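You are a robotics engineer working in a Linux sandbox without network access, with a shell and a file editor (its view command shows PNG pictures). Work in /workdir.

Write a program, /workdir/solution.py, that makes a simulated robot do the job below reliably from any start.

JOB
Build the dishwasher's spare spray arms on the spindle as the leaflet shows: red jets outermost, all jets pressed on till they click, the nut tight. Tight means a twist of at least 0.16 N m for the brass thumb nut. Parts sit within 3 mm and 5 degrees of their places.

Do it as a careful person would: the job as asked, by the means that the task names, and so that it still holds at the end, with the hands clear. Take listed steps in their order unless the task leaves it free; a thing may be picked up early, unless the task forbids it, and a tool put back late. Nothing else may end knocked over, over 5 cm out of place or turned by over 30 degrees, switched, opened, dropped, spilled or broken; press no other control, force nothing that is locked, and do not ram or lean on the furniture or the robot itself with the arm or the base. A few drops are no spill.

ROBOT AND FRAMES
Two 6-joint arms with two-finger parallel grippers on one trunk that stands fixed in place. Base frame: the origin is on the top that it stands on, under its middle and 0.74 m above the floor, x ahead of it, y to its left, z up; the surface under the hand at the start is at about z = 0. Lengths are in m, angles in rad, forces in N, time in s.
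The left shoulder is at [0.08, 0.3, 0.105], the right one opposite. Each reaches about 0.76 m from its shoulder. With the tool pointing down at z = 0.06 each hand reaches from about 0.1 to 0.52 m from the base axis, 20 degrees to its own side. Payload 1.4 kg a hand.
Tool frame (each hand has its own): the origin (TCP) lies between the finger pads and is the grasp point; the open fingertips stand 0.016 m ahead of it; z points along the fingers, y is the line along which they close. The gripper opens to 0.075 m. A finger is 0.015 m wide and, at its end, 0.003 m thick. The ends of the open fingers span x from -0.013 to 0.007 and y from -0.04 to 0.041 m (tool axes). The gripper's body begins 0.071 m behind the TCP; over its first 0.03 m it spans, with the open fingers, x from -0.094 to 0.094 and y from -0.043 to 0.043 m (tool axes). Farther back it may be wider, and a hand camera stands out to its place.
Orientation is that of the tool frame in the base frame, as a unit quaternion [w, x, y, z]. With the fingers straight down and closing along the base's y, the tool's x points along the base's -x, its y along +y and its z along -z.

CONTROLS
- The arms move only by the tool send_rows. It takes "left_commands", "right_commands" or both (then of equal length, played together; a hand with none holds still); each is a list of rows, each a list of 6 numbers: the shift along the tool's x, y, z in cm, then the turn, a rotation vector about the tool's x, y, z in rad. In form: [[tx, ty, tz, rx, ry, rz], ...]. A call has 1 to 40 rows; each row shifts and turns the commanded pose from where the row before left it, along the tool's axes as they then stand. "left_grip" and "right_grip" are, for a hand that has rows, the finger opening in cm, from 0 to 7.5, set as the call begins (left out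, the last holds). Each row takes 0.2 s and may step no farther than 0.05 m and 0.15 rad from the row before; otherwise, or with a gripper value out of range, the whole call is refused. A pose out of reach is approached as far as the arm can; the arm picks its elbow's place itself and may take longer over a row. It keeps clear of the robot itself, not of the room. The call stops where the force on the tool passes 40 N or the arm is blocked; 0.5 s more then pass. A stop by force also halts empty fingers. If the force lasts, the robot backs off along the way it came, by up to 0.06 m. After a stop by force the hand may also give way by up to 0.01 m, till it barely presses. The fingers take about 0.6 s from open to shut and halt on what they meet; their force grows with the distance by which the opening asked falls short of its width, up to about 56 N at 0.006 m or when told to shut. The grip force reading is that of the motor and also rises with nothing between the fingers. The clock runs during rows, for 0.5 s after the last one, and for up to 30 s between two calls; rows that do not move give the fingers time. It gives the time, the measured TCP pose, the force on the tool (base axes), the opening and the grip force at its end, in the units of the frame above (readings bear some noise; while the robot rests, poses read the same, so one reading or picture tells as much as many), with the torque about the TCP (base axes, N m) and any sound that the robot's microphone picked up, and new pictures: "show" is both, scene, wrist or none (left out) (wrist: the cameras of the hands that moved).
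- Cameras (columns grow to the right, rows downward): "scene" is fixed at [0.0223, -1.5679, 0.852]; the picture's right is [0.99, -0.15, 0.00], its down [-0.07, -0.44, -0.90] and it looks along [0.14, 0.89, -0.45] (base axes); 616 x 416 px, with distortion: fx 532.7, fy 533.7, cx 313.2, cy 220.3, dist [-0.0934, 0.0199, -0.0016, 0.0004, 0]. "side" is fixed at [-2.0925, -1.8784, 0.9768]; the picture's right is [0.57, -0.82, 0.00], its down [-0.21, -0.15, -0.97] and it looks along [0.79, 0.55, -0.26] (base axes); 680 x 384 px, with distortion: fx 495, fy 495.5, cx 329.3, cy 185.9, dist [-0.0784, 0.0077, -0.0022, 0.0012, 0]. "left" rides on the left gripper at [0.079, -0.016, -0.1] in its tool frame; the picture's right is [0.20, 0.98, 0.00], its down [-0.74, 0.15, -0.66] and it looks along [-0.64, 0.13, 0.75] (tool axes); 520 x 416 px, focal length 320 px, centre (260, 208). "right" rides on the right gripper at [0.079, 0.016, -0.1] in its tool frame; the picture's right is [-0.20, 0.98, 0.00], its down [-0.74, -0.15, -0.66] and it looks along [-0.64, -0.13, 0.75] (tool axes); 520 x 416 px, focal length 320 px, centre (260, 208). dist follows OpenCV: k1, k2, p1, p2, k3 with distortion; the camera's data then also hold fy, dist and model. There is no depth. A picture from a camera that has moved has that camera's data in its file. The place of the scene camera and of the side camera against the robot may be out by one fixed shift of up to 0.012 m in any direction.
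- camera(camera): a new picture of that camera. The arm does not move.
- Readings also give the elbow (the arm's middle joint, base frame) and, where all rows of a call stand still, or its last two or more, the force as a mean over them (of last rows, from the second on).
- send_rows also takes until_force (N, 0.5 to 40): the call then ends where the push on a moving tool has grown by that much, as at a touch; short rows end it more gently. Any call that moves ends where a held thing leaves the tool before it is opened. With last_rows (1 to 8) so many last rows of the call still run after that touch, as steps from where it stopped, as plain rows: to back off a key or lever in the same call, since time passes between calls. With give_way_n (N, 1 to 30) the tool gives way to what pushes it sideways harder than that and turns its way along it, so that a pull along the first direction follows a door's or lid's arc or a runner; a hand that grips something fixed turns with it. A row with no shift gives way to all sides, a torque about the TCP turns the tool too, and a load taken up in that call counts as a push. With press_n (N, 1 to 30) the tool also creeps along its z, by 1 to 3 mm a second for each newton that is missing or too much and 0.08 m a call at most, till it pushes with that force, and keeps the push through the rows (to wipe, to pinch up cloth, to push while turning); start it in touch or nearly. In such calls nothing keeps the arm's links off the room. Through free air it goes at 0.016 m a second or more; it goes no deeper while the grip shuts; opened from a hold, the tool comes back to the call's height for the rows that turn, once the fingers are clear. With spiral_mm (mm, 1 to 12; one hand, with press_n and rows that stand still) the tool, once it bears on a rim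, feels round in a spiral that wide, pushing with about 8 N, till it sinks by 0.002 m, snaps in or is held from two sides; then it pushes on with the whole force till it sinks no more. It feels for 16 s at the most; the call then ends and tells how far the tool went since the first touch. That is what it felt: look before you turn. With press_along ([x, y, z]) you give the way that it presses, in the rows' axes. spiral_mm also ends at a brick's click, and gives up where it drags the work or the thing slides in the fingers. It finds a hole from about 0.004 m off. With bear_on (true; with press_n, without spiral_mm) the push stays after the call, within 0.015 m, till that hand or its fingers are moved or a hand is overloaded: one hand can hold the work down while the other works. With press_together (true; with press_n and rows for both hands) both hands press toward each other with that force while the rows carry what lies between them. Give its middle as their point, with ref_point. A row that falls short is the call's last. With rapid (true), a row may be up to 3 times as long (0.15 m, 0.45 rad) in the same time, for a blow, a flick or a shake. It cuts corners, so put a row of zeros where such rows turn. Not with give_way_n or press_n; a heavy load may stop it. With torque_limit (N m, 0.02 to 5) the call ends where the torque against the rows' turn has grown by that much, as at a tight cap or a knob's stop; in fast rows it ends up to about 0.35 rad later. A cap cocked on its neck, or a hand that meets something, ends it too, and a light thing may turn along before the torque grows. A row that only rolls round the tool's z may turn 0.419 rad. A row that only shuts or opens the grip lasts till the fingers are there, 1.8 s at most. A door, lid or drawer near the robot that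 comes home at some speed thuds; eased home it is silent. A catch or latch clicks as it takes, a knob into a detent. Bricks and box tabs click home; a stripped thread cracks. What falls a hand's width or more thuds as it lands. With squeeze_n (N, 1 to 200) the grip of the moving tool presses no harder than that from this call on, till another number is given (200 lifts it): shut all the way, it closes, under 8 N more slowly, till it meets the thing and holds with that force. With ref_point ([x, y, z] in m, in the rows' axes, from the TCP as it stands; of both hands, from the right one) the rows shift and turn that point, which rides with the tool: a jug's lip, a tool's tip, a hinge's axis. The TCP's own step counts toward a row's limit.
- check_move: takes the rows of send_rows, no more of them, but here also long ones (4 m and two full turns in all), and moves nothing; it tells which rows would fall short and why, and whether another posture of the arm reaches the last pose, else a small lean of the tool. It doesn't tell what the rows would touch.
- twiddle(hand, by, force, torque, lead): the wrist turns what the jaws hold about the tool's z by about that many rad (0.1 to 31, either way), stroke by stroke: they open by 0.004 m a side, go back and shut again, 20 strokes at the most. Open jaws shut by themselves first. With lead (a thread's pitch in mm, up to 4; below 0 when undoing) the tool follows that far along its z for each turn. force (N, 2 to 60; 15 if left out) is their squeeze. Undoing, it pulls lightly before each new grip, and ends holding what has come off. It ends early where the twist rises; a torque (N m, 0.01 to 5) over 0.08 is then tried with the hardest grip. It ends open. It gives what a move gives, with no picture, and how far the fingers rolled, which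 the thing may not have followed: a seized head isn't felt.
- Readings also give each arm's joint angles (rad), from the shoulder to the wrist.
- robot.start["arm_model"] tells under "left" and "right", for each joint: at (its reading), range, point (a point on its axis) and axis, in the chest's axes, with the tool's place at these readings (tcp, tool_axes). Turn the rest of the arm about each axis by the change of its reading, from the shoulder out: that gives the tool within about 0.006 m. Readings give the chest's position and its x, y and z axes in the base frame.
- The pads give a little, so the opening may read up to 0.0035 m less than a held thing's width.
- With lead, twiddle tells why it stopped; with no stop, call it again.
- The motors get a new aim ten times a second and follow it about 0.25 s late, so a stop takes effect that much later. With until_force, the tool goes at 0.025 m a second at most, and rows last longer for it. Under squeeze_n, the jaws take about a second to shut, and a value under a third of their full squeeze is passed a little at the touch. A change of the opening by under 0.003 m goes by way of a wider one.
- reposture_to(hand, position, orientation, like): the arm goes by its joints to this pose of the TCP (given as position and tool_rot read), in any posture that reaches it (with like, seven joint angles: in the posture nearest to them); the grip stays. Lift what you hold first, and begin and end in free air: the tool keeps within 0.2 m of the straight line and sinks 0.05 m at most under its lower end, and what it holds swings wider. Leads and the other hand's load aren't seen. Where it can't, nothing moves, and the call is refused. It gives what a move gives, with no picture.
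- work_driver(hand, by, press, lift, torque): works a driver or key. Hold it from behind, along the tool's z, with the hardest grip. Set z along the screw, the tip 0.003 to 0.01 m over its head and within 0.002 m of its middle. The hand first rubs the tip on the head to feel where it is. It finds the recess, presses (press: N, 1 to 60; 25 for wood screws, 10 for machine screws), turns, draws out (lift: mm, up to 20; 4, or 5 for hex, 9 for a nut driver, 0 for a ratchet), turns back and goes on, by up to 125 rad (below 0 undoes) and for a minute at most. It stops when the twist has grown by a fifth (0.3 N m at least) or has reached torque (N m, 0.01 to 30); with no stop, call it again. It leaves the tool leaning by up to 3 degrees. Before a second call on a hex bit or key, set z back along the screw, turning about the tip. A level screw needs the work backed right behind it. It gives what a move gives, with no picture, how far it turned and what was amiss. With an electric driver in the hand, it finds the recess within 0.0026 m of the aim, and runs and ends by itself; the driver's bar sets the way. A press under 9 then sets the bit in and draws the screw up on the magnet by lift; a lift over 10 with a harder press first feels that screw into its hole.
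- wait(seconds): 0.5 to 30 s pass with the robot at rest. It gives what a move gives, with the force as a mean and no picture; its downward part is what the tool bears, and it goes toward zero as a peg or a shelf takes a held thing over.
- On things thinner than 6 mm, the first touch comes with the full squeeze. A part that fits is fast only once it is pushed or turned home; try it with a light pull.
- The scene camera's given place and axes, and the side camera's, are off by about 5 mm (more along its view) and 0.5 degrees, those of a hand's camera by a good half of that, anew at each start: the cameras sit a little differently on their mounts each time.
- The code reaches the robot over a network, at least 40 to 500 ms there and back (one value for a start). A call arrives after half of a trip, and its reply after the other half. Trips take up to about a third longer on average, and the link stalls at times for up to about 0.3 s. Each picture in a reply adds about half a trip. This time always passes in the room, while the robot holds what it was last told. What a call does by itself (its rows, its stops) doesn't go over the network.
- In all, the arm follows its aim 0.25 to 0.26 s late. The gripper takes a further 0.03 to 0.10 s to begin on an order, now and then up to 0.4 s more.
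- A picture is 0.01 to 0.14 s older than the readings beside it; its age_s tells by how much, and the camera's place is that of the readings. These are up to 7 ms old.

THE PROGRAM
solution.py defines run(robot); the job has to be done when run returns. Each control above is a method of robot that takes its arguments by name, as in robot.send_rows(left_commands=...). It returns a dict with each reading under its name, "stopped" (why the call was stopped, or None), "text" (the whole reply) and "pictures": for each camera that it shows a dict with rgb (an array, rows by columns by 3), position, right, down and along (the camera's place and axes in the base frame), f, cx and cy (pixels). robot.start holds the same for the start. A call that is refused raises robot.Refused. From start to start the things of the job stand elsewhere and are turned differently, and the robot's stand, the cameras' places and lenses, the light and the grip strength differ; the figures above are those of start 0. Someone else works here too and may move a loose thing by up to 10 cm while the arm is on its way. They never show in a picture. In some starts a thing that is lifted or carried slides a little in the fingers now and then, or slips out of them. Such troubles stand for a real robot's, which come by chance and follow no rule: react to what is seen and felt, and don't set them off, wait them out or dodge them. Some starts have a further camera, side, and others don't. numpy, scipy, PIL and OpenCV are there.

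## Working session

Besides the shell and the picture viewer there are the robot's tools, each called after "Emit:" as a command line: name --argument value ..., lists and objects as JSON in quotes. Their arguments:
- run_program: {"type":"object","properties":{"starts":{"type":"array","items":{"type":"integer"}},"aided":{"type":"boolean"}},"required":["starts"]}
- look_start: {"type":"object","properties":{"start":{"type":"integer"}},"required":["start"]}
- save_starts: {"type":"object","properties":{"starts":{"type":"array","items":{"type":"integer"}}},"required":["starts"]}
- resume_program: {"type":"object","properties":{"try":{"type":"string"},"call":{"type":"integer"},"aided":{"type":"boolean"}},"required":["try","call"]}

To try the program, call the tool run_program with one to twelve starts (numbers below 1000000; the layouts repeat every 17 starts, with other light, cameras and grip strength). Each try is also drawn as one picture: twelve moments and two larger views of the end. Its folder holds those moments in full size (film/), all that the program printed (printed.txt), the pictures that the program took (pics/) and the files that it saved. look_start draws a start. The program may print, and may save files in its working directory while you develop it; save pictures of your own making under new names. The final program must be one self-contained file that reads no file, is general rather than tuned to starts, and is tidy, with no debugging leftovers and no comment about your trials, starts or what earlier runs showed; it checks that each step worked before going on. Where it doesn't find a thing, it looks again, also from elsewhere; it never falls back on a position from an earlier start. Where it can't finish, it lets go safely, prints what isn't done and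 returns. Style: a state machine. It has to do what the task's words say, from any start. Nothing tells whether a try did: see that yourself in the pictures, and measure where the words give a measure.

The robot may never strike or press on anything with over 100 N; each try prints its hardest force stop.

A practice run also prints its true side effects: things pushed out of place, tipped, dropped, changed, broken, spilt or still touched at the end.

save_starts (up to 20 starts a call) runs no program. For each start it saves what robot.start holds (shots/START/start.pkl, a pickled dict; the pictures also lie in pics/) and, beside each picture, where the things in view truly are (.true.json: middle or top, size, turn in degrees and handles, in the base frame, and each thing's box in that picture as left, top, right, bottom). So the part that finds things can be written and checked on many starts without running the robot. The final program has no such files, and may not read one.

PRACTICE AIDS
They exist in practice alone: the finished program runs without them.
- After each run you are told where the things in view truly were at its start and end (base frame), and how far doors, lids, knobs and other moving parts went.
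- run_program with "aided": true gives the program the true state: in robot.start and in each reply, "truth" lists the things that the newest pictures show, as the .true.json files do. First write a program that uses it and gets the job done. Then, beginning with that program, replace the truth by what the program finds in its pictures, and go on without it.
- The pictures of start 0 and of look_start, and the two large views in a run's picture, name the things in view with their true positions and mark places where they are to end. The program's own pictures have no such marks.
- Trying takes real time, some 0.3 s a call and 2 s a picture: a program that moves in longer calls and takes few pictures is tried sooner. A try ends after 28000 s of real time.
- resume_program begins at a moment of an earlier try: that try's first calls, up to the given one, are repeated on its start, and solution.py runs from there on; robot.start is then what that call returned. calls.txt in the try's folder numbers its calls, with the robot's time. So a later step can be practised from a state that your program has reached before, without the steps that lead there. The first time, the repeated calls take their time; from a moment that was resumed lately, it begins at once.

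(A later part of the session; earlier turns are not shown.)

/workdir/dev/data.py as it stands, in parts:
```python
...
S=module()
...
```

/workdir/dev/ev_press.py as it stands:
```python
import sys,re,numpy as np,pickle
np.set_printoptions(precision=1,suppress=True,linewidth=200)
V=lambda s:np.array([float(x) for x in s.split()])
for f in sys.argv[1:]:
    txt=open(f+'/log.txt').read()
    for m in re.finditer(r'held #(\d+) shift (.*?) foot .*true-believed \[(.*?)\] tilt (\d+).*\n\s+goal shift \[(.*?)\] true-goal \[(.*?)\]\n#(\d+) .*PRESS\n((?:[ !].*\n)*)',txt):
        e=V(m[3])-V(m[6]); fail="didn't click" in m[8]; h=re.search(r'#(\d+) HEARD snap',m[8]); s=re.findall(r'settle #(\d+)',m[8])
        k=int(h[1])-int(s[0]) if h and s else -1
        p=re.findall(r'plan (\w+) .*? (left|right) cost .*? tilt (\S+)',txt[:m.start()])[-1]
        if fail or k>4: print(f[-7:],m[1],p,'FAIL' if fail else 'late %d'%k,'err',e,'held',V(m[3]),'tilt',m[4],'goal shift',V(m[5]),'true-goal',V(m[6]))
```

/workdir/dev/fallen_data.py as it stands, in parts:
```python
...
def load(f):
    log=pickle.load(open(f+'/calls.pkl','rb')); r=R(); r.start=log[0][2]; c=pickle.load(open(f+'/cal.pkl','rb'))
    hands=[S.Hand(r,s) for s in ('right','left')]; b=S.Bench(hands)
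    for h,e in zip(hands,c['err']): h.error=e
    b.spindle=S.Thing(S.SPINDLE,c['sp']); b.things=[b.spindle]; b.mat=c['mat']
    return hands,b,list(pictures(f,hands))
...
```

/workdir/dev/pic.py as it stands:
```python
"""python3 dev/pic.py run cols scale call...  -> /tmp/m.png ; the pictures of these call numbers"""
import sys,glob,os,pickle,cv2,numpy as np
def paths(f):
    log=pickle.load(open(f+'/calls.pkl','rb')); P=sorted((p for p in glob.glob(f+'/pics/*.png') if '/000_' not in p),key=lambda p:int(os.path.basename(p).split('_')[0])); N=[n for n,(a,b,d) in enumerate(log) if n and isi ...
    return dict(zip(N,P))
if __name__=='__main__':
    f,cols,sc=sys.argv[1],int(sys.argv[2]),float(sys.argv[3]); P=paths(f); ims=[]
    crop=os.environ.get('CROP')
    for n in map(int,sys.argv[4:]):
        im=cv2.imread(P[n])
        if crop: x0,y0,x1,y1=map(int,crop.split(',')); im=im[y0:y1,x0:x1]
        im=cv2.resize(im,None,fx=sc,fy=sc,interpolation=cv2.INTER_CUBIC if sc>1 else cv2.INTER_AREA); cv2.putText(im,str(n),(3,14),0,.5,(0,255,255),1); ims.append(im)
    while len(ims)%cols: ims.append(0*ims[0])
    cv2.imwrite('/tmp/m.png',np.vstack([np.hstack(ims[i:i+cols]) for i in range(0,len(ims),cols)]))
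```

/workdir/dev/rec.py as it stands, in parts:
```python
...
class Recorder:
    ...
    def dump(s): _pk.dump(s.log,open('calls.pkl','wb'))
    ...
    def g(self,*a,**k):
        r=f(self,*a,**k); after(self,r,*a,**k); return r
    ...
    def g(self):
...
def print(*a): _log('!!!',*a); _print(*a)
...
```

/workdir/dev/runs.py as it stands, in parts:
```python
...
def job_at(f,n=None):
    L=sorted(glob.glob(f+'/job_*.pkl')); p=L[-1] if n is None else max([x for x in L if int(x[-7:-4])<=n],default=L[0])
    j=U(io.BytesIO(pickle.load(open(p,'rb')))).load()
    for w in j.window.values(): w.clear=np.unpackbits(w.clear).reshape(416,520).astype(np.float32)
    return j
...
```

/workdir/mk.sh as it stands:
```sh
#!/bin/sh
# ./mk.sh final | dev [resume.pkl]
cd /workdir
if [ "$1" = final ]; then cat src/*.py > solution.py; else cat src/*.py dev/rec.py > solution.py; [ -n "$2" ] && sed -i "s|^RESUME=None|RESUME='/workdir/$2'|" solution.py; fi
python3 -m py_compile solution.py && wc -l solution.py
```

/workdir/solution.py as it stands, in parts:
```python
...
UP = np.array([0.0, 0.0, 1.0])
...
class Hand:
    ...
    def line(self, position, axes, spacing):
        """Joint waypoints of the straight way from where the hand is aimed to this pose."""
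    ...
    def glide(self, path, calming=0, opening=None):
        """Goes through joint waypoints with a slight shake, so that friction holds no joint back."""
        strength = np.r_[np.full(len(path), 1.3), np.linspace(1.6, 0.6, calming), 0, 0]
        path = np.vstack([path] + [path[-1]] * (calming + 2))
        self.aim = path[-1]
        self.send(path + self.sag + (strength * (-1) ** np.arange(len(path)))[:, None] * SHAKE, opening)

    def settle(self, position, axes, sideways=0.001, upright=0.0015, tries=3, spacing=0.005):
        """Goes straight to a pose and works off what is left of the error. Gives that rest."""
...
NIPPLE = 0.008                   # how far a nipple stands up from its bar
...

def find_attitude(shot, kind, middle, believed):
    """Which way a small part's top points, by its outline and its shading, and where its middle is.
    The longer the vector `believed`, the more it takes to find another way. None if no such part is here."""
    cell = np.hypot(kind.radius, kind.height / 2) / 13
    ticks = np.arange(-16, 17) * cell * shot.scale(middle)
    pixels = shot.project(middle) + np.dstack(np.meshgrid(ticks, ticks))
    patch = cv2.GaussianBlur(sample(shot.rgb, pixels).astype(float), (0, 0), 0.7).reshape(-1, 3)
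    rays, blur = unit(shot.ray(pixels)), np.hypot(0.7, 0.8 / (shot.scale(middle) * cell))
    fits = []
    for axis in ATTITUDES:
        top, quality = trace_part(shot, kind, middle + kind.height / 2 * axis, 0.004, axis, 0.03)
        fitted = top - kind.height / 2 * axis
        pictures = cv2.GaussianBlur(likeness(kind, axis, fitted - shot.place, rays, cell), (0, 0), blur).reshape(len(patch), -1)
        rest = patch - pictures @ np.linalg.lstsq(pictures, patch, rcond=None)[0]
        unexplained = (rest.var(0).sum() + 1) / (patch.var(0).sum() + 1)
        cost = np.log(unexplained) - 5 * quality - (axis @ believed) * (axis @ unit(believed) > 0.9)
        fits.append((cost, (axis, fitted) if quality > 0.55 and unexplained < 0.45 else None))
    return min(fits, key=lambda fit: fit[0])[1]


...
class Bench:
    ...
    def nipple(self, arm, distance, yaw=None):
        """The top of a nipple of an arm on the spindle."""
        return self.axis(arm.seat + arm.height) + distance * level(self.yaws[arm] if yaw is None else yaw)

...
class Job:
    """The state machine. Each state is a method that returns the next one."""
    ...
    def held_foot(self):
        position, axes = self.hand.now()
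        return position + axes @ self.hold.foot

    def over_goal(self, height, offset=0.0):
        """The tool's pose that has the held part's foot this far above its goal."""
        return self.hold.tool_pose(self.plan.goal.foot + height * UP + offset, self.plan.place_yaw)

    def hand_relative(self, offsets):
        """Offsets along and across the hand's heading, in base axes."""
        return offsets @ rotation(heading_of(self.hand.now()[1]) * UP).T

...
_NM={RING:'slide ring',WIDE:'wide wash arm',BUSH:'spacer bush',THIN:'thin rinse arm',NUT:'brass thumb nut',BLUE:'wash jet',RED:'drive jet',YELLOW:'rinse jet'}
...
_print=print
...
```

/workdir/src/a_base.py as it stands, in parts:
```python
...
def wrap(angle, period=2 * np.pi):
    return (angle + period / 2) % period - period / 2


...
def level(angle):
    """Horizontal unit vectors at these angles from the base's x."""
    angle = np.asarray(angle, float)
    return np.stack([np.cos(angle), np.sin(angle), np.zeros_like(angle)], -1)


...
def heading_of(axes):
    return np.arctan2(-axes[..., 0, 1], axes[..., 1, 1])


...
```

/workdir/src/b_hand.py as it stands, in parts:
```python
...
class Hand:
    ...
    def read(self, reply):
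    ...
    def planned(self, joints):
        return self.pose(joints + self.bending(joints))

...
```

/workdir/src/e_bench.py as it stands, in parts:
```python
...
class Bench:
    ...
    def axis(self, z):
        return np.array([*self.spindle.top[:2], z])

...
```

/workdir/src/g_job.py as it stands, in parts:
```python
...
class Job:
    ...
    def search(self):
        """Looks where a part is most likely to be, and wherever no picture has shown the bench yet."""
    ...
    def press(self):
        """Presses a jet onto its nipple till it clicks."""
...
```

```bash
cd /workdir; grep "held #\|goal shift\|PRESS\|plan " runs/038_start112/log.txt | sed -n 45,110p | cut -c1-150 | grep -B2 PRESS | grep -v PRESS; python3 dev/pic.py runs/038_start112 3 1 247 277 348 378 427 458
```

```text
      held #378 shift [-0.1  0.1 -0.1] foot [ 6.1  0.4 22.7] w 16.0 
      goal shift [ 1.7 -1.  -0.5] 
--
      held #427 shift [-0. -0. -0.] foot [ 0.7  0.  21.2] w 16.8 
      goal shift [ 4.2 -0.6  0.7] 
      held #458 shift [-0.  0. -0.] foot [ 0.7  0.  21.2] w 16.8 
      goal shift [0. 0. 0.] 
--
      held #506 shift [0. 0. 0.] foot [ 0.8  0.2 21.8] w 16.5 
      goal shift [0. 0. 0.] 
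      held #537 shift [ 0. -0.  0.] foot [ 0.8  0.1 21.8] w 16.5 
      goal shift [0. 0. 0.] 
--
      held #585 shift [-0.  0.  0.] foot [ 1.3  0.  20.9] w 16.7 
      goal shift [0. 0. 0.] 
      held #614 shift [0. 0. 0.] foot [ 1.3  0.  21. ] w 16.7 
      goal shift [0. 0. 0.] 
--
      held #661 shift [-0.   0.1  0. ] foot [ 1.7  0.1 22.1] w 16.8 
      goal shift [0. 0. 0.] 
      held #691 shift [0. 0. 0.] foot [ 1.7  0.1 22.1] w 16.8 
      goal shift [0. 0. 0.] 
--
      held #739 shift [0. 0. 0.] foot [ 1.4  0.1 21.8] w 16.8 
      goal shift [0. 0. 0.] 
      held #771 shift [-0.  -0.  -0.1] foot [ 1.4  0.1 21.7] w 16.8 
      goal shift [0. 0. 0.] 
```

View /tmp/m.png

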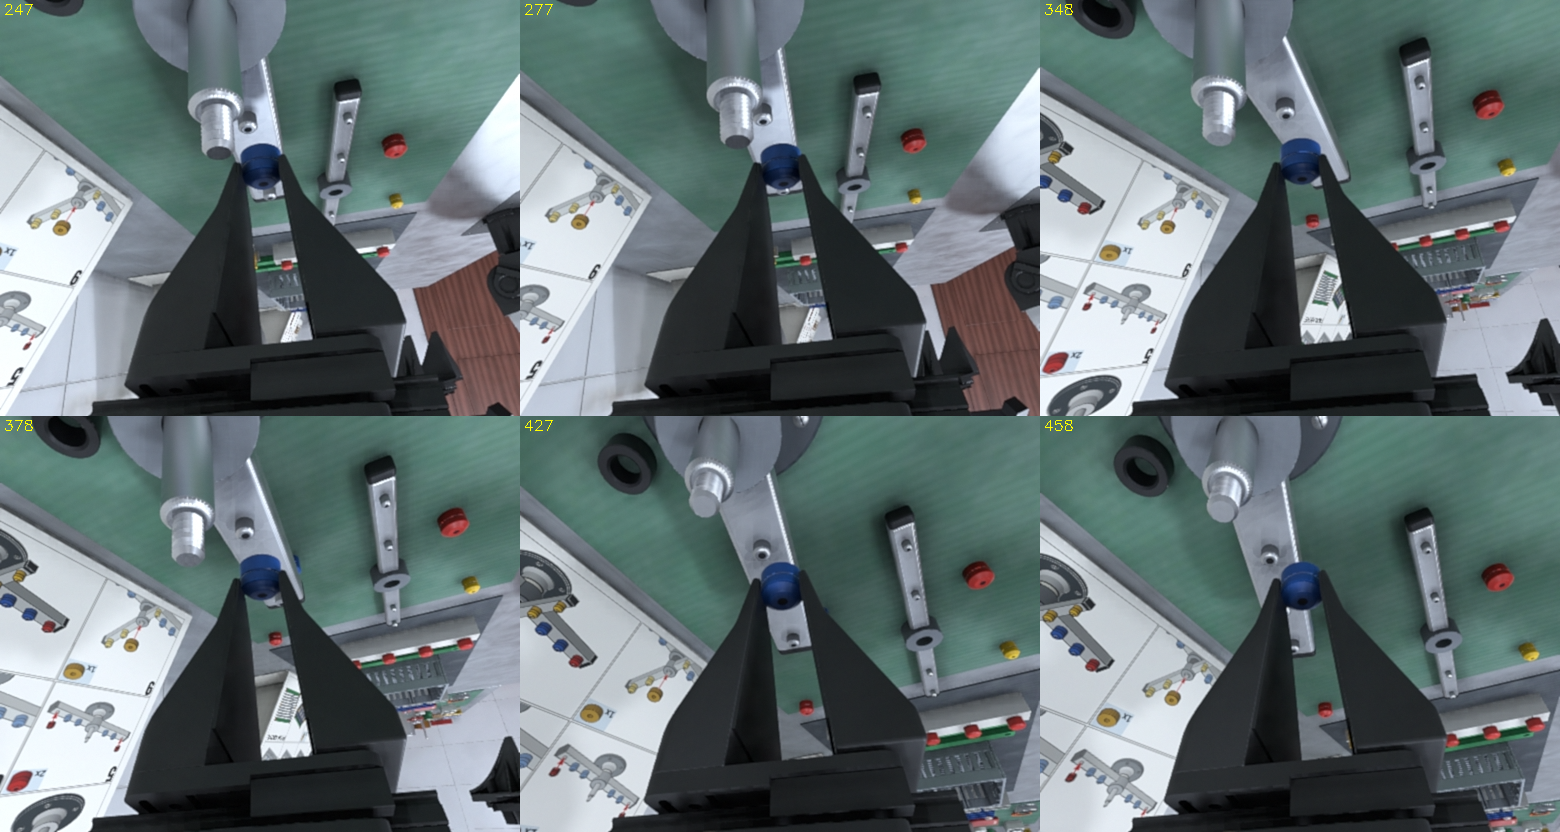

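```bash
cd /workdir; cat > dev/ev_press2.py <<'E'
import sys; sys.path.insert(0,'dev')
from runs import *
np.set_printoptions(precision=1,suppress=True,linewidth=220)
out=[]
for f in sys.argv[1:]:
    if not os.path.exists(f+'/glides.pkl'): continue
    txt=open(f+'/log.txt').read(); log=pickle.load(open(f+'/calls.pkl','rb')); GL={g[0]:g for g in pickle.load(open(f+'/glides.pkl','rb'))}
    for m in re.finditer(r'goal shift \[(.*?)\].*\n#(\d+) .*PRESS\n((?:[ !].*\n)*)#(\d+)',txt):
        a,b=int(m[2]),int(m[4]); fail="didn't click" in m[3]; s=re.findall(r'settle #(\d+) z (\d+)',m[3])
        if not s: continue
        j=job_at(f,a); side=GL[a+1][1]; h=[h for h in j.hands if h.side==side][0]
        pl=re.findall(r'plan (\w+) .*? (left|right) cost .*? tilt (\S+)',txt[:m.start()])[-1]
        n0=int(s[0][0]); p0,R0=h.planned(GL[n0][5]); seat=p0-0.011*S.UP
        foot=seat+R0@np.array([0.003,0,0.021]); rel=foot-j.bench.axis(0); d=np.hypot(*rel[:2]); az=np.arctan2(rel[1],rel[0]); head=S.wrap(S.heading_of(R0)-az)
        tr=[]
        for n in range(n0,min(b,n0+4)+1):
            if n in GL: p=h.planned(GL[n][7])[0]-seat; tr.append((p@S.level(az)*1e3,p@S.level(az+np.pi/2)*1e3,p[2]*1e3,log[n][2][side+'_contact_force'][2]))
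        hh=re.search(r'#(\d+) HEARD snap',m[3]); k=int(hh[1])-n0 if hh else -1
        out.append(dict(f=f[5:],a=a,kind=pl[0],side=side,tilt=float(pl[2]),d=d*1e3,head=np.degrees(head),fail=fail,k=k,tr=np.array(tr),shift=np.array([float(x) for x in m[1].split()]),reach=np.hypot(*(seat-h.chain.shoulder)[:2]),q=GL[n0][5]))
pickle.dump(out,open('/tmp/press.pkl','wb')); print(len(out),sum(o['fail'] for o in out))
E
python3 dev/ev_press2.py runs/03[5-8]_*; python3 - <<'E'
import pickle,numpy as np,collections
np.set_printoptions(precision=1,suppress=True,linewidth=220)
O=pickle.load(open('/tmp/press.pkl','rb'))
T=collections.defaultdict(lambda:[0,0,0])
seen=set()
for o in O:
    d=min((55,93,131) if o['kind']!='yellow' else (61,112),key=lambda x:abs(x-o['d'])); hb=int(abs(o['head'])//45); o['dn']=d
    t=T[d,hb]; t[0]+=1; t[1]+=o['fail']; t[2]+=o['k']>4
for k in sorted(T): print(k,T[k])
print(collections.Counter(o['k'] for o in O))
for o in O:
    if o['fail'] and 'start112' not in o['f'] or o['fail'] and o['a']<440: print(o['f'],o['a'],o['kind'][0],o['side'][0],'t',o['tilt'],'d',o['dn'],'head %.0f r %.2f'%(o['head'],o['reach']),'z',o['tr'][:,2],'al',o['tr'][[0,1,-1],0],'ac',o['tr'][[0,1,-1],1],'sh',o['shift'][:2])
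E
```

```text
455 53
(55, 0) [59, 26, 5]
(55, 3) [51, 3, 1]
(61, 0) [45, 5, 0]
(61, 3) [42, 2, 1]
(93, 0) [22, 3, 1]
(93, 3) [68, 6, 2]
(112, 0) [46, 6, 2]
(112, 3) [41, 1, 1]
(131, 0) [21, 1, 4]
(131, 3) [60, 0, 3]
Counter({3: 171, 2: 140, -1: 53, 4: 52, 1: 19, 10: 6, 9: 5, 15: 4, 16: 2, 11: 1, 5: 1, 19: 1})
035_start1 294 b r t 0.3 d 55 head 0 r 0.34 z [11.4  4.7  4.4  4.3  3.9] al [-0.5  0.3  0.9] ac [-0.2 -1.1 -2.7] sh [0.4 0.1]
035_start1 324 b r t 0.3 d 55 head 3 r 0.34 z [10.6  5.4  4.7  4.3  3.9] al [ 0.4 -0.2  0.9] ac [-0.2 -0.6 -1.2] sh [ 2.9 -0.8]
035_start20 653 y r t 0.3 d 61 head 0 r 0.42 z [10.6 -1.7 -2.  -2.9 -3.9] al [ 0.8 -0.7 -0.4] ac [-0.1 -0.2 -0.9] sh [ 1.1 -0.1]
035_start26 700 y r t 0.6 d 112 head 13 r 0.50 z [10.3  2.5 -2.2 -5.3 -5.7] al [-0.1 -0.7 -1. ] ac [ 0.8 -0.7 -0.3] sh [0.1 0.6]
035_start47 382 b l t 0.45 d 55 head -1 r 0.46 z [11.1  5.6  5.3  5.1  4.6] al [1.  2.4 3.7] ac [-0.7  0.4  1.3] sh [-0.7  0.3]
035_start47 695 y r t 0.45 d 112 head 29 r 0.49 z [ 10.9  -2.8  -8.3 -12.6 -13.4] al [ 0.7 -1.5 -1.5] ac [-0.3 -0.7 -0.2] sh [0.5 0.1]
036_start41 319 b r t 0.3 d 93 head 151 r 0.41 z [11.6  0.1 -2.  -2.4 -2.6] al [-0.3 -1.3 -1.7] ac [-0.   0.4  0.6] sh [-1.3 -0.3]
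036_start41 349 b r t 0.3 d 93 head -180 r 0.41 z [ 9.4  3.8  3.8  2.9 -2. ] al [-0.2 -0.1 -1.4] ac [-0.1  0.7  0.6] sh [-0.8 -0.6]
036_start54 232 b r t 0.15 d 55 head 2 r 0.41 z [12.5  4.9  4.5  4.1  3.9] al [-0.9  1.1  1.4] ac [-0.3 -0.9 -1.2] sh [-0.8  0.3]
036_start64 284 b l t 0.3 d 55 head 16 r 0.46 z [10.8  5.7  5.3  5.   4.7] al [0.6 2.4 3.3] ac [-0.7 -0.6 -0.4] sh [0.  0.3]
036_start65 175 b l t 0.3 d 93 head 179 r 0.42 z [9.4 4.  3.5 3.5 3.3] al [-0.  -1.2 -2.3] ac [ 0.2 -0.4 -2. ] sh [-1.4  0. ]
036_start65 442 y r t 0.45 d 61 head -1 r 0.46 z [11.7  0.9 -0.2 -0.6 -0.9] al [0.2 1.2 1. ] ac [-0.4 -0.1 -0.4] sh [ 0.4 -0.3]
036_start65 471 y r t 0.45 d 61 head -2 r 0.46 z [10.4  0.2 -0.2 -0.6 -0.9] al [0.4 0.8 0.9] ac [-0.1 -0.7  0. ] sh [ 0.5 -0.1]
036_start65 529 y r t 0.45 d 61 head -4 r 0.46 z [12.5 -0.  -0.3 -0.7 -1. ] al [ 0.3  0.3 -0.1] ac [-0.3  0.4  0.9] sh [ 0.7 -0.4]
036_start65 559 y r t 0.45 d 61 head 9 r 0.46 z [12.9  1.6 -0.9 -1.  -1.3] al [0.2 0.6 0.5] ac [-0.2 -0.8 -0.3] sh [0.7 0.4]
036_start70 504 y r t 0.72 d 61 head -179 r 0.47 z [10.6  3.   2.3 -1.8 -2.1] al [-1.3 -0.9 -0.5] ac [0.1 1.7 1.3] sh [-0.3 -0.5]
036_start70 534 y r t 0.72 d 61 head 180 r 0.47 z [11.  -0.7 -2.  -2.4 -2.8] al [-0.6 -0.3 -0.8] ac [-0.5  0.4  0.2] sh [-0.  -0.2]
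036_start72 264 b r t 0.15 d 93 head -180 r 0.41 z [11.2  3.6  3.1  2.5  2.2] al [-1.   0.9 -0.5] ac [ 0.6 -0.2  1. ] sh [-0.9  0.5]
037_start80 255 b l t 0.6 d 93 head 15 r 0.41 z [8.6 3.9 3.4 3.2 3. ] al [0.9 2.8 5.8] ac [-0.5  0.7  4.6] sh [0.4 0.8]
037_start80 292 b l t 0.6 d 93 head 8 r 0.40 z [11.5  4.8  4.2  3.8  3.4] al [-0.2  1.6  3.6] ac [1.  2.6 7.5] sh [-0.9  0.9]
037_start80 396 r l t 0.3 d 131 head -0 r 0.44 z [12.7  3.1  2.4  1.6  1.7] al [-0.4  0.3  1.4] ac [0.3 1.1 1.5] sh [-1.5  0.3]
037_start84 491 y l t 0.45 d 112 head -13 r 0.51 z [14.7 -1.8 -7.3 -7.3 -8.5] al [0.1 1.1 0.9] ac [-0.1 -1.2 -1.3] sh [0.6 0. ]
037_start85 178 b l t 0.3 d 93 head 178 r 0.42 z [10.   3.9  3.5  3.2  2.8] al [-0.1 -1.8 -2.8] ac [-0.4  0.4  0.1] sh [-1.8 -0.2]
037_start85 232 b l t 0.3 d 55 head 179 r 0.45 z [7.5 5.1 4.6 4.4 3.5] al [ 0.3 -0.1 -1.2] ac [1.  1.  0.6] sh [-1.4 -0.3]
037_start85 569 y l t 0.8 d 112 head -14 r 0.56 z [10.1 -0.  -1.6 -2.3 -6.5] al [-0.8 -0.3  1.6] ac [-0.5 -0.9 -2.7] sh [-0.1  0.4]
037_start90 295 b l t 0.45 d 55 head -164 r 0.44 z [10.3  6.   5.8  5.7  5.5] al [ 0.8 -0.5 -2.1] ac [-0.4 -2.3 -4.6] sh [-0.3  0.8]
037_start90 325 b l t 0.45 d 55 head -159 r 0.45 z [11.9  5.7  5.4  5.4  5.2] al [-0.7 -1.7 -3.3] ac [-0.2 -1.9 -4.8] sh [-0.5  0.4]
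038_start103 216 b r t 0.3 d 93 head 15 r 0.33 z [12.1  4.2  3.4  3.3  2.9] al [ 0.6  0.3 -0.1] ac [0.2 1.3 3.8] sh [-1.   0.8]
038_start103 342 b r t 0.0 d 55 head -1 r 0.33 z [11.7  5.6  5.3  5.   4.6] al [ 0.4  0.5 -0.7] ac [0.7 1.6 2.3] sh [-0.4  0.9]
038_start103 371 b r t 0.0 d 55 head -1 r 0.33 z [10.   6.2  5.8  5.4  5.3] al [-0.5 -1.5 -2.9] ac [0.4 0.7 2.4] sh [-0.6  1.9]
038_start103 422 b r t 0.0 d 55 head -3 r 0.33 z [10.8  5.9  5.5  5.4  4.9] al [ 0.1  0.4 -0.6] ac [0.3 0.7 1.8] sh [-0.2  0.9]
038_start103 657 y r t 0.3 d 112 head -1 r 0.44 z [11.2  2.1  1.2  0.8  0.1] al [-0.   1.1  2.9] ac [ 1.  -0.2  0.7] sh [ 0.3 -1.1]
038_start108 173 b r t 0.15 d 55 head -1 r 0.34 z [11.7  6.8  6.5  6.2  5.9] al [-0.5 -0.2 -0.1] ac [ 0.3 -0.6 -2.7] sh [-0.7 -0.4]
038_start108 202 b r t 0.15 d 55 head 1 r 0.34 z [12.2  7.3  7.1  7.1  6.7] al [-0.1  0.1 -0.2] ac [ 0.6 -0.3 -2. ] sh [-0.1 -1.3]
038_start108 252 b r t 0.15 d 55 head -13 r 0.35 z [11.4  5.2  4.9  4.6  4. ] al [-0.4  0.2  0.1] ac [-0.2 -1.4 -2.1] sh [-1.8 -0.8]
038_start108 332 b l t 0.72 d 93 head -162 r 0.57 z [10.5  4.9  4.9  4.5  4.1] al [-0.6 -1.1 -3.4] ac [-0.4 -0.4 -2.5] sh [1.4 0.9]
038_start108 556 y r t 0.45 d 112 head -15 r 0.44 z [11.9 -0.4 -3.2 -5.5 -6.1] al [-0.  -0.4 -0.8] ac [-0.  -0.4 -0.3] sh [-0.2 -0.3]
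038_start109 486 y r t 0.45 d 112 head -165 r 0.40 z [11.7  2.1 -0.5 -4.1 -5.8] al [-0.3 -0.2 -0.3] ac [ 0.4  0.4 -1.8] sh [-0.1  0. ]
038_start110 238 b r t 0.3 d 55 head -16 r 0.38 z [10.9  5.7  5.4  5.3  4.9] al [-0.   1.3  1.4] ac [-0.4 -2.1 -4.3] sh [-1.8  0.1]
038_start112 247 b r t 0.45 d 55 head 1 r 0.38 z [12.9  4.9  4.5  4.4  4.1] al [-0.1  1.   2.3] ac [-0.9 -0.8 -2.6] sh [ 0.4 -0.2]
038_start112 277 b r t 0.45 d 55 head 2 r 0.38 z [11.2  4.5  4.1  3.8  3.6] al [-0.4  0.4  2.1] ac [-0.9 -1.2 -2.8] sh [1.3 0. ]
038_start112 348 b r t 0.45 d 55 head -9 r 0.38 z [11.5  5.4  5.   4.4  4.1] al [-0.4  0.3  2.2] ac [ 0.3 -1.5 -4.2] sh [-1.1  0.1]
038_start112 378 b r t 0.45 d 55 head -6 r 0.39 z [12.4  5.5  5.   4.8  4.3] al [-0.3  0.5  3.1] ac [-0.8 -0.5 -3.3] sh [ 1.7 -1. ]
038_start112 427 b r t 0.15 d 55 head -4 r 0.39 z [10.1  3.2  2.8  2.6  2.2] al [-0.3  0.2  0.9] ac [-0.4 -0.9 -2. ] sh [ 4.2 -0.6]
```

```bash
cd /workdir; python3 - <<'E'
import pickle,numpy as np,collections
np.set_printoptions(precision=1,suppress=True,linewidth=220)
O=pickle.load(open('/tmp/press.pkl','rb'))
for o in O:
    d=min((55,93,131) if o['kind']!='yellow' else (61,112),key=lambda x:abs(x-o['d']))
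    if d==55 and not o['fail'] and abs(o['head'])<45: print(o['f'],o['a'],o['side'][0],'t',o['tilt'],'k',o['k'],'head %.0f r %.2f'%(o['head'],o['reach']),'z',o['tr'][:,2],'F',o['tr'][:,3],'al',o['tr'][:2,0],'ac',o['tr'][:2,1])
E
python3 dev/ev_press.py runs/03[5-7]_* | cut -c1-200
```

```text
035_start1 273 r t 0.15 k 2 head 0 r 0.33 z [11.   2.2 -0.   0.4] F [-0.2 -0.8  3.  -1.1] al [0.9 0.1] ac [-0.   1.4]
035_start1 463 r t 0.15 k 2 head -0 r 0.34 z [11.5  3.2 -0.8 -0.6] F [-0.5  3.3  2.2  0.5] al [-0.3 -0.3] ac [ 0.3 -1.1]
035_start20 386 r t 0.3 k 4 head -12 r 0.41 z [10.6  5.2  4.2  1.6 -1.6] F [-0.3  1.3  3.8  3.   4.4] al [-0.1  0.5] ac [0.6 0.3]
035_start47 412 l t 0.45 k 4 head 12 r 0.46 z [11.3  4.6  3.9  3.6 -0.9] F [1.4 1.9 2.6 4.3 4.6] al [-0.1  0.3] ac [-1.1 -0. ]
036_start41 253 l t 0.3 k 3 head 1 r 0.46 z [12.   4.7  3.8  0.1  0.9] F [-1.4  1.3  3.1  2.  -0.4] al [-0.6 -0.4] ac [ 0.1 -1.1]
036_start54 261 r t 0.15 k 2 head -0 r 0.41 z [9.8 1.5 0.7 1.6] F [-2.2  1.9  4.   0.2] al [ 0.6 -1.9] ac [-0.7 -0.1]
036_start64 314 l t 0.3 k 1 head 14 r 0.46 z [ 8.2  0.   0.6 54.4] F [-0.3  1.8  0.3 -2.1] al [-0.7 -1.1] ac [0.1 2.4]
036_start65 272 r t 0.72 k 1 head -1 r 0.44 z [12.   1.1  1.2 39.2] F [-0.2  2.8  1.6  0.3] al [-0.2  1.2] ac [-0.8  0.2]
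036_start66 201 l t 0.15 k 2 head 0 r 0.39 z [12.   1.3 -0.8 -0.4] F [0.8 1.7 3.1 0.2] al [ 0.  -1.9] ac [0.7 0.4]
036_start67 254 l t 0.3 k 2 head -2 r 0.46 z [11.3  3.7 -0.5  0.4] F [-2.6 -0.9  5.5 -1.3] al [ 0.1 -2.2] ac [0.4 0.8]
036_start70 250 l t 0.3 k 16 head 13 r 0.42 z [9.9 6.6 6.4 6.1 5.6] F [-2.   2.   3.8  3.7  5.6] al [-0.4  1.5] ac [-0.2  2.5]
036_start71 222 r t 0.15 k 3 head 2 r 0.41 z [12.4  3.2  2.2 -1.5 -0.5] F [-0.7  0.8  3.   2.8  1.4] al [ 0.6 -1.8] ac [-0.9  0.1]
036_start79 179 r t 0.15 k 15 head -1 r 0.34 z [12.2  4.6  4.5  4.5  4.2] F [-0.4  4.6  6.1  6.4  8.3] al [0.3 1.5] ac [ 0.6 -1.9]
037_start80 232 l t 0.3 k 4 head 0 r 0.39 z [12.   4.2  3.4 -0.4 -2. ] F [-1.   1.8  2.   1.5  4.7] al [ 1.2 -0.1] ac [-0.3 -1.1]
037_start81 287 l t 0.3 k 3 head -0 r 0.46 z [11.6  2.6  2.3 -1.1] F [-1.6 -1.   2.4  5.1] al [0.2 0.4] ac [ 0.6 -0.7]
037_start83 237 l t 0.15 k 2 head -1 r 0.39 z [12.2  3.1 -1. ] F [-0.5  1.9  4. ] al [0.8 0.3] ac [-0.4 -0.9]
037_start84 224 l t 0.3 k 3 head 10 r 0.46 z [13.   3.4  0.3 -2.2] F [-0.2  0.3 -1.   1.8] al [-0.2 -1.1] ac [-0.2 -0.4]
037_start86 205 r t 0.15 k 15 head 0 r 0.33 z [10.9  5.5  5.2  4.7  4.5] F [-1.   2.8  5.   7.3 10.2] al [ 0.5 -0.3] ac [0.5 1.5]
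037_start86 243 r t 0.3 k 3 head -2 r 0.34 z [10.5  5.6  5.2 -0.6] F [-1.3  2.5  4.4  4.5] al [-0.2 -0. ] ac [ 0.6 -0.7]
037_start87 258 l t 0.3 k 2 head 1 r 0.42 z [12.3  1.4 -0.2] F [0.9 0.9 1.9] al [-0.3  0.3] ac [0.6 0.8]
037_start88 229 r t 0.15 k 2 head 1 r 0.41 z [13.1  2.9 -1. ] F [-0.4  1.8 -0.8] al [ 0.1 -1.3] ac [-0.4 -0.3]
037_start90 380 r t 0.3 k 3 head -5 r 0.45 z [10.5  3.3  2.  -1.8] F [-0.3  2.6  2.3  8.1] al [ 0.6 -0. ] ac [-0.3  0.2]
037_start91 141 r t 0.0 k 10 head -1 r 0.34 z [9.6 4.4 4.  3.7 3.4] F [-0.5  0.9  5.5  6.2  6.3] al [0.3 0.7] ac [ 1.3 -0.9]
037_start91 196 r t 0.0 k 2 head 1 r 0.33 z [ 9.9  0.5 -0. ] F [-0.1  0.3  4.2] al [ 0.7 -0.4] ac [-0.2  0.7]
038_start101 325 l t 0.3 k 3 head 2 r 0.45 z [11.8  3.9 -0.2 -2. ] F [-2.   1.3  0.5  2.5] al [-0.   1.1] ac [-0.  -0.5]
038_start103 295 r t 0.6 k 2 head -1 r 0.34 z [10.3  1.8 -0.5] F [-0.4  0.7  2.4] al [-0.4  2.3] ac [ 0.1 -1. ]
038_start103 452 r t 0.0 k 1 head 14 r 0.33 z [9.8 1. ] F [-1.5  2.3] al [-0.7 -2. ] ac [ 0.3 -0.9]
038_start104 262 l t 0.3 k 2 head -1 r 0.42 z [ 8.6  4.  -0.1] F [-3.1  3.3  2.5] al [0.1 0.5] ac [-0.3 -0.1]
038_start105 227 r t 0.15 k 1 head 1 r 0.41 z [10. -1.] F [-2.  1.] al [-0.4 -1.7] ac [-1.3  0.6]
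038_start108 142 r t 0.0 k 2 head -0 r 0.33 z [10.4  4.   0.1] F [0.1 3.7 3.1] al [0.2 1.3] ac [0.1 2.2]
038_start108 281 r t 0.15 k 2 head -13 r 0.35 z [10.   1.9 -0.9] F [-1.3  0.1  2.8] al [-0.7 -0.6] ac [0.3 0.5]
038_start109 251 l t 0.3 k 3 head 1 r 0.45 z [12.4  4.1  1.4 -0.5] F [-1.2  0.3 -0.6  1.4] al [1.  0.9] ac [0.4 0.2]
038_start110 267 r t 0.3 k 15 head -15 r 0.38 z [10.5  5.4  5.2  5.   4.9] F [-3.1  3.7  3.6  4.3  6.2] al [-0.5  2.7] ac [ 0.  -1.6]
_start1 294 ('blue', 'right', '0.30') FAIL err [-0.3 -0.3  0.1] held [-0.  -1.5  0. ] tilt 1 goal shift [0.4 0.1 0.1] true-goal [ 0.3 -1.2 -0.1]
_start1 324 ('blue', 'right', '0.30') FAIL err [ 0.4  0.1 -0.6] held [ 0.2 -0.2 -0.1] tilt 1 goal shift [ 2.9 -0.8 -0.5] true-goal [-0.2 -0.3  0.5]
_start1 528 ('red', 'right', '0.45') late 11 err [-0.6  0.4 -0.8] held [ 0.3 -0.1 -0.3] tilt 3 goal shift [-1.3 -0.3 -0.5] true-goal [ 0.9 -0.5  0.5]
start20 653 ('yellow', 'right', '0.30') FAIL err [1.3 1.3 0. ] held [ 0.3  0.8 -1.1] tilt 3 goal shift [ 1.1 -0.1  1.1] true-goal [-1.  -0.5 -1.1]
start26 700 ('yellow', 'right', '0.60') FAIL err [ 0.7  0.9 -0.1] held [ 0.8  0.4 -0.3] tilt 1 goal shift [0.1 0.6 0.2] true-goal [ 0.1 -0.5 -0.2]
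start47 307 ('blue', 'left', '0.15') late 9 err [-0.5  1.1 -0.4] held [-0.2  1.3 -0.1] tilt 0 goal shift [-1.5  0.2 -0.3] true-goal [0.3 0.2 0.3]
start47 382 ('blue', 'left', '0.45') FAIL err [ 0.2  0.9 -0.5] held [-0.1  1.1 -0.1] tilt 0 goal shift [-0.7  0.3 -0.4] true-goal [-0.3  0.2  0.4]
start47 462 ('red', 'right', '0.15') late 9 err [-0.7  0.9 -1.4] held [-0.9  1.7 -1.1] tilt 0 goal shift [-0.5 -0.4 -0.3] true-goal [-0.2  0.8  0.3]
start47 695 ('yellow', 'right', '0.45') FAIL err [-0.1  1.3 10.5] held [-1.   1.8  9.9] tilt 20 goal shift [0.5 0.1 0.6] true-goal [-0.9  0.5 -0.6]
start41 319 ('blue', 'right', '0.30') FAIL err [-0.4 -1.5  0.2] held [-1.5 -0.4  0.7] tilt 0 goal shift [-1.3 -0.3 -0.5] true-goal [-1.1  1.1  0.5]
start41 349 ('blue', 'right', '0.30') FAIL err [-1.7 -1.8  0.4] held [-2.8 -0.5  1. ] tilt 0 goal shift [-0.8 -0.6 -0.6] true-goal [-1.1  1.3  0.6]
start41 404 ('blue', 'right', '0.30') late 9 err [-1.6 -1.3  0.2] held [-3.2  0.   0.8] tilt 0 goal shift [-0.7 -0.5 -0.6] true-goal [-1.6  1.3  0.6]
start54 232 ('blue', 'right', '0.15') FAIL err [-0.6 -0.3 -0.3] held [-0.3 -0.9 -0.5] tilt 0 goal shift [-0.8  0.3  0.2] true-goal [ 0.3 -0.6 -0.2]
start64 284 ('blue', 'left', '0.30') FAIL err [-0.6  1.6 -0.7] held [ 1.   1.1 -0.4] tilt 1 goal shift [ 0.   0.3 -0.3] true-goal [ 1.6 -0.5  0.3]
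start65 175 ('blue', 'left', '0.30') FAIL err [-0.1 -0.2 -0.7] held [-0.5 -0.  -0.6] tilt 0 goal shift [-1.4  0.  -0.1] true-goal [-0.4  0.2  0.1]
start65 294 ('red', 'left', '0.30') late 9 err [-0.5  0.  -1.7] held [-1.6 -0.7 -0.7] tilt 0 goal shift [-1.5  1.1 -1. ] true-goal [-1.1 -0.7  1. ]
start65 442 ('yellow', 'right', '0.45') FAIL err [-1.   0.1  0.8] held [-2.5 -0.   0.2] tilt 1 goal shift [ 0.4 -0.3  0.6] true-goal [-1.5 -0.1 -0.6]
start65 471 ('yellow', 'right', '0.45') FAIL err [-0.5  0.   0.7] held [-2.  -0.3  0.1] tilt 1 goal shift [ 0.5 -0.1  0.6] true-goal [-1.5 -0.3 -0.6]
start65 529 ('yellow', 'right', '0.45') FAIL err [-0.5  0.5  0.8] held [-2.   0.3 -0.1] tilt 1 goal shift [ 0.7 -0.4  0.9] true-goal [-1.5 -0.2 -0.9]
start65 559 ('yellow', 'right', '0.45') FAIL err [-0.6 -0.3  1.5] held [-2.2  0.4  0.5] tilt 0 goal shift [0.7 0.4 1. ] true-goal [-1.6  0.7 -1. ]
start65 635 ('yellow', 'right', '0.72') late 5 err [-0.6  0.3  0.7] held [-1.4  0.1  0.3] tilt 1 goal shift [ 0.2 -0.1  0.4] true-goal [-0.8 -0.2 -0.4]
start70 250 ('blue', 'left', '0.30') late 16 err [ 0.4  0.6 -1.1] held [-0.  -0.3 -0.2] tilt 0 goal shift [-1.7  0.5 -0.9] true-goal [-0.4 -0.9  0.9]
start70 504 ('yellow', 'right', '0.72') FAIL err [ 0.3  1.3 -0.4] held [0.5 1.1 0.2] tilt 1 goal shift [-0.3 -0.5 -0.6] true-goal [ 0.2 -0.2  0.6]
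start70 534 ('yellow', 'right', '0.72') FAIL err [-1.3  1.2 -0.6] held [-1.3  1.6 -0.6] tilt 1 goal shift [-0.  -0.2 -0. ] true-goal [-0.   0.4  0. ]
start72 264 ('blue', 'right', '0.15') FAIL err [ 0.  -0.6 -0.4] held [ 1.7 -0.3 -0.7] tilt 0 goal shift [-0.9  0.5  0.3] true-goal [ 1.7  0.3 -0.3]
start77 381 ('red', 'right', '0.45') late 10 err [ 0.6 -0.1 -1.6] held [-1.   0.4 -0.4] tilt 1 goal shift [ 0.3 -1.  -1.2] true-goal [-1.6  0.5  1.2]
start79 179 ('blue', 'right', '0.15') late 15 err [-0.1 -1.1  0.5] held [-2.2 -1.   0.5] tilt 0 goal shift [ 0.  0. -0.] true-goal [-2.1  0.1  0. ]
start80 255 ('blue', 'left', '0.60') FAIL err [ 0.8  0.2 -1.6] held [-1.6 -0.3 -0.5] tilt 1 goal shift [ 0.4  0.8 -1.1] true-goal [-2.4 -0.5  1.1]
start80 292 ('blue', 'left', '0.60') FAIL err [ 0.3 -0.2 -1.7] held [-2.  -0.5 -0.4] tilt 0 goal shift [-0.9  0.9 -1.3] true-goal [-2.3 -0.3  1.3]
start80 396 ('red', 'left', '0.30') FAIL err [ 1.1  0.1 -1.3] held [-1.1  0.1 -0.9] tilt 0 goal shift [-1.5  0.3 -0.4] true-goal [-2.2  0.   0.4]
start80 425 ('red', 'left', '0.30') late 10 err [-1.2 -0.4 -1.7] held [-1.3  0.6 -1.1] tilt 1 goal shift [-3.8  0.3 -0.6] true-goal [-0.1  1.   0.6]
start84 491 ('yellow', 'left', '0.45') FAIL err [-3.2  2.1  1.4] held [-4.6  0.8  0.6] tilt 5 goal shift [0.6 0.  0.8] true-goal [-1.4 -1.3 -0.8]
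start85 178 ('blue', 'left', '0.30') FAIL err [-0.5  0.2 -0.1] held [ 1.2  0.8 -0.1] tilt 0 goal shift [-1.8 -0.2  0. ] true-goal [ 1.7  0.6 -0. ]
start85 232 ('blue', 'left', '0.30') FAIL err [-0.3  0.2 -0.6] held [-0.1  0.9 -0.7] tilt 1 goal shift [-1.4 -0.3  0.1] true-goal [ 0.2  0.7 -0.1]
start85 569 ('yellow', 'left', '0.80') FAIL err [-1.8  0.7  1. ] held [-2.   0.9  1.4] tilt 1 goal shift [-0.1  0.4 -0.4] true-goal [-0.2  0.2  0.4]
start85 599 ('yellow', 'left', '0.80') late 9 err [-2.2  1.5  0.5] held [-2.4  1.3  1. ] tilt 1 goal shift [-0.2 -0.5 -0.5] true-goal [-0.2 -0.2  0.5]
start86 205 ('blue', 'right', '0.15') late 15 err [ 0.3  0.1 -1.3] held [-1.6 -0.8 -0.5] tilt 0 goal shift [ 1.8  0.9 -0.8] true-goal [-1.9 -0.9  0.8]
start86 375 ('red', 'right', '0.45') late 15 err [ 0.4 -2.   0.4] held [-1.6 -2.   0.4] tilt 0 goal shift [ 0.2 -0.  -0. ] true-goal [-2. -0.  0.]
start90 295 ('blue', 'left', '0.45') FAIL err [-0.9  0.5 -0.4] held [-0.8  0.   0.7] tilt 1 goal shift [-0.3  0.8 -1.1] true-goal [ 0.1 -0.5  1.1]
start90 325 ('blue', 'left', '0.45') FAIL err [ 0.2  0.9 -0.4] held [-0.4  0.9  0.2] tilt 0 goal shift [-0.5  0.4 -0.6] true-goal [-0.6  0.   0.6]
start91 141 ('blue', 'right', '0.00') late 10 err [-0.1 -0.8  0.5] held [-0.2 -2.5 -0.2] tilt 0 goal shift [-1.6  1.3  0.7] true-goal [-0.1 -1.7 -0.7]
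```

```bash
cd /workdir; cat > dev/exp1.py <<'E'

def _exp_press(self):
    hand, kind, goal = self.hand, self.hold.kind, self.plan.goal
    along = np.sign(goal.nipple[1]) * level(self.bench.yaws[goal.nipple[0]]); across=np.cross(UP,along); B=np.array([along,across,UP])
    g0=goal.foot.copy()
    def rep(tag):
        shot=hand.shot(); T=self.robot.truth
        J=min((t for t in T if t['name']==_NM[kind]),key=lambda t:np.linalg.norm(t['centre']-g0)); A=[t for t in T if t['name']==goal.nipple[0].name]
        o=''
        if A:
            A=A[0]; n=min((np.array(A['centre'][:2]+[g0[2]])+s*goal.nipple[1]*level(np.radians(A['yaw'])) for s in(1,-1)),key=lambda p:np.linalg.norm(p-g0))
            o='true %s armyaw %s tilt %s %s'%(B@(np.array(J['centre'])-0.0075*UP-n)*1e3,A['yaw'],A['tilt'],J['tilt'])
        _print(tag,'#%d'%self.robot.n,'believed',B@(self.held_foot()-g0)*1e3,o)
    rep('hover')
    goal.foot = goal.foot + 0.0007 * along + self.hand_relative([0.0007, 0, 0])
    hand.settle(*self.over_goal(NIPPLE + 0.008), 0.001, 0.002); rep('+16')
    hand.settle(*self.over_goal(NIPPLE + 0.003), 0.001, 0.002); rep('+11')
    for h in (0.006,0.002,-0.002,-0.006):
        hand.glide(hand.line(*self.over_goal(h), 0.002), calming=3); rep('%+d'%(h*1e3))
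        if hand.clicked: _print('click'); break
    return None
Job.press=_exp_press
E
./mk.sh dev runs/038_start112/job_232.pkl; cat dev/exp1.py >> solution.py
```

```text
2404 solution.py
```

Emit:
resume_program --try "038_start112" --call 232 --aided true

```text
start 112: the program ran to its end; ended at 681 s after 29 calls; force stops 0; side effects: sa jet0 is still touched; picture: runs/039_start112/film.png
truly, at the start (base frame, m): slide ring middle [0.388, 0.088, 0.008], turned 34.0 degrees; wide wash arm middle [0.185, 0.033, 0.015], turned 127.0 degrees; spacer bush middle [0.455, -0.157, 0.011], turned 171.0 degrees; thin rinse arm middle [0.253, -0.25, 0.013], turned -170.0 degrees; brass thumb nut middle [0.329, -0.502, 0.011], turned -18.0 degrees; wash jet middle [0.504, -0.253, 0.011], turned -161.0 degrees; wash jet middle [0.368, -0.044, 0.011], turned -120.0 degrees; drive jet middle [0.42, -0.231, 0.011], turned 155.0 degrees; drive jet middle [0.488, 0.163, 0.011], turned -93.0 degrees; rinse jet middle [0.331, -0.182, 0.011], turned 120.0 degrees; rinse jet middle [0.44, -0.301, 0.011], turned -178.0 degrees; rinse jet middle [0.273, -0.485, 0.011], turned 9.0 degrees; rinse jet middle [0.399, -0.492, 0.011], turned -155.0 degrees; push pin middle [0.409, 0.285, 0.024], turned -90.0 degrees; push pin middle [0.359, 0.285, 0.024], turned -90.0 degrees; rack tag middle [0.474, 0.295, 0.02], turned -90.0 degrees
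truly, at the end (base frame, m): wide wash arm middle [0.389, -0.16, 0.052], turned 87.0 degrees; spacer bush middle [0.455, -0.157, 0.011], turned 171.0 degrees; thin rinse arm middle [0.337, 0.072, 0.013], turned -92.0 degrees; brass thumb nut middle [0.329, -0.502, 0.011], turned -18.0 degrees; wash jet middle [0.39, -0.101, 0.069], turned -30.0 degrees; wash jet middle [0.504, -0.253, 0.011], turned -161.0 degrees; wash jet middle [0.384, -0.252, 0.068], turned -82.0 degrees; drive jet middle [0.287, 0.021, 0.011], turned -129.0 degrees; drive jet middle [0.488, 0.163, 0.011], turned -93.0 degrees; rinse jet middle [0.261, 0.148, 0.011], turned -171.0 degrees; rinse jet middle [0.44, -0.301, 0.011], turned -178.0 degrees; rinse jet middle [0.273, -0.485, 0.011], turned 9.0 degrees; rinse jet middle [0.399, -0.492, 0.011], turned -155.0 degrees; push pin middle [0.259, 0.285, 0.024], turned -90.0 degrees; spray arm set leaflet middle [0.636, -0.16, 0.133], turned -90.0 degrees; push pin middle [0.309, 0.285, 0.024], turned -90.0 degrees
hover #249 believed [-0.3  1.6 22.7] true [ 0.9  4.  23. ] armyaw 89.0 tilt 0 1
+16 #251 believed [ 0.6 -0.6 17.2] true [ 3.  2. 17.] armyaw 89.0 tilt 0 0
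+11 #253 believed [ 1.6 -0.8 11.7] true [ 3.  2. 12.] armyaw 89.0 tilt 0 1
+6 #255 believed [0.5 0.3 7.3] true [2.9 3.  8. ] armyaw 89.0 tilt 0 0
+2 #257 believed [ 1.4 -0.4  6.5] true [3. 3. 7.] armyaw 88.0 tilt 1 1
-2 #259 believed [ 2.1 -1.8  5.3] true [4. 3. 6.] armyaw 87.0 tilt 2 1
-6 #261 believed [ 2.3 -2.7  5.1] true [4. 2. 6.] armyaw 87.0 tilt 2 1
not done: blue wash jet, red drive jet, spacer bush, thin rinse arm, yellow rinse jet, brass thumb nut, tightening the nut
clock 680.5 cpu 6 calls 261
```

```bash
cd /workdir; cat runs/039_start112/log.txt | cut -c1-200 | head -30; ls runs/039_start112/pics | tail -12; python3 - <<'E'
import cv2,glob,numpy as np
P=sorted(glob.glob('runs/039_start112/pics/*_right.png'))[-8:]
ims=[cv2.resize(cv2.imread(p)[60:230,170:340],None,fx=2.3,fy=2.3,interpolation=cv2.INTER_CUBIC) for p in P]
cv2.imwrite('/tmp/m.png',np.vstack([np.hstack(ims[:4]),np.hstack(ims[4:])]))
E
```

```text
#232 t=0 cpu=1 CHOOSE
   plan blue wash jet right cost 0.7 tilt 0.45 open 32 at [469.  -24.1  18. ] yaw 15 -> [ 389.1 -104.3   56. ] 
#232 t=0 cpu=3 FETCH
      settle #235 z 65 miss [-1.6 -0.6  2.3] sag [ 2.  7. -3. -4.  3.  4.]
      look #236 spindle [] arms [] new []
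    true-believed [-0.1  0.   0.5] tilt 0 yaw -90.0
#236 t=626 cpu=5 GRASP
      settle #237 z 37 miss [-0.4 -0.7  0.7] sag [ 3. 10. -7. -3.  4.  6.]
      settle #241 z 25 miss [-0.4  0.4 -2.7] sag [ 2. -3. -2. -2.  4. -2.]
      held #243 shift None foot [ 3.8 -0.  19.7] w 16.5 true-believed [-57.7  33.7  -0.5] tilt 0 yaw 167.0
#243 t=650 cpu=5 CARRY
      settle #247 z 99 miss [-1.6 -0.2 -1.9] sag [-3. -4. -1. -5. -5. -5.]
      look #248 spindle [(array([-0.4,  0. ]), 0.75)] arms [('wide', 88.4, [(89.0, 0)])] new []
      held #248 shift [-0.1  0.2 -0.2] foot [ 3.6  0.2 19.5] w 16.5 true-believed [ 0.7 -0.2 -0.7] tilt 1 yaw -30.0
      goal shift [-1.  -0.1 -0.5] true-goal [ 1.1 -0.6  0.5]
      settle #250 z 91 miss [ 0.3 -0.7  1.2] sag [-3. -3.  1. -8. -8. -3.]
      settle #252 z 86 miss [0.5 0.2 0.7] sag [-3. -1.  0. -5. -8. -1.]
!!! not done: blue wash jet, red drive jet, spacer bush, thin rinse arm, yellow rinse jet, brass thumb nut, tightening the nut
295_right.json
295_right.png
297_right.json
297_right.png
299_right.json
299_right.png
301_right.json
301_right.png
303_right.json
303_right.png
305_right.json
305_right.png
```

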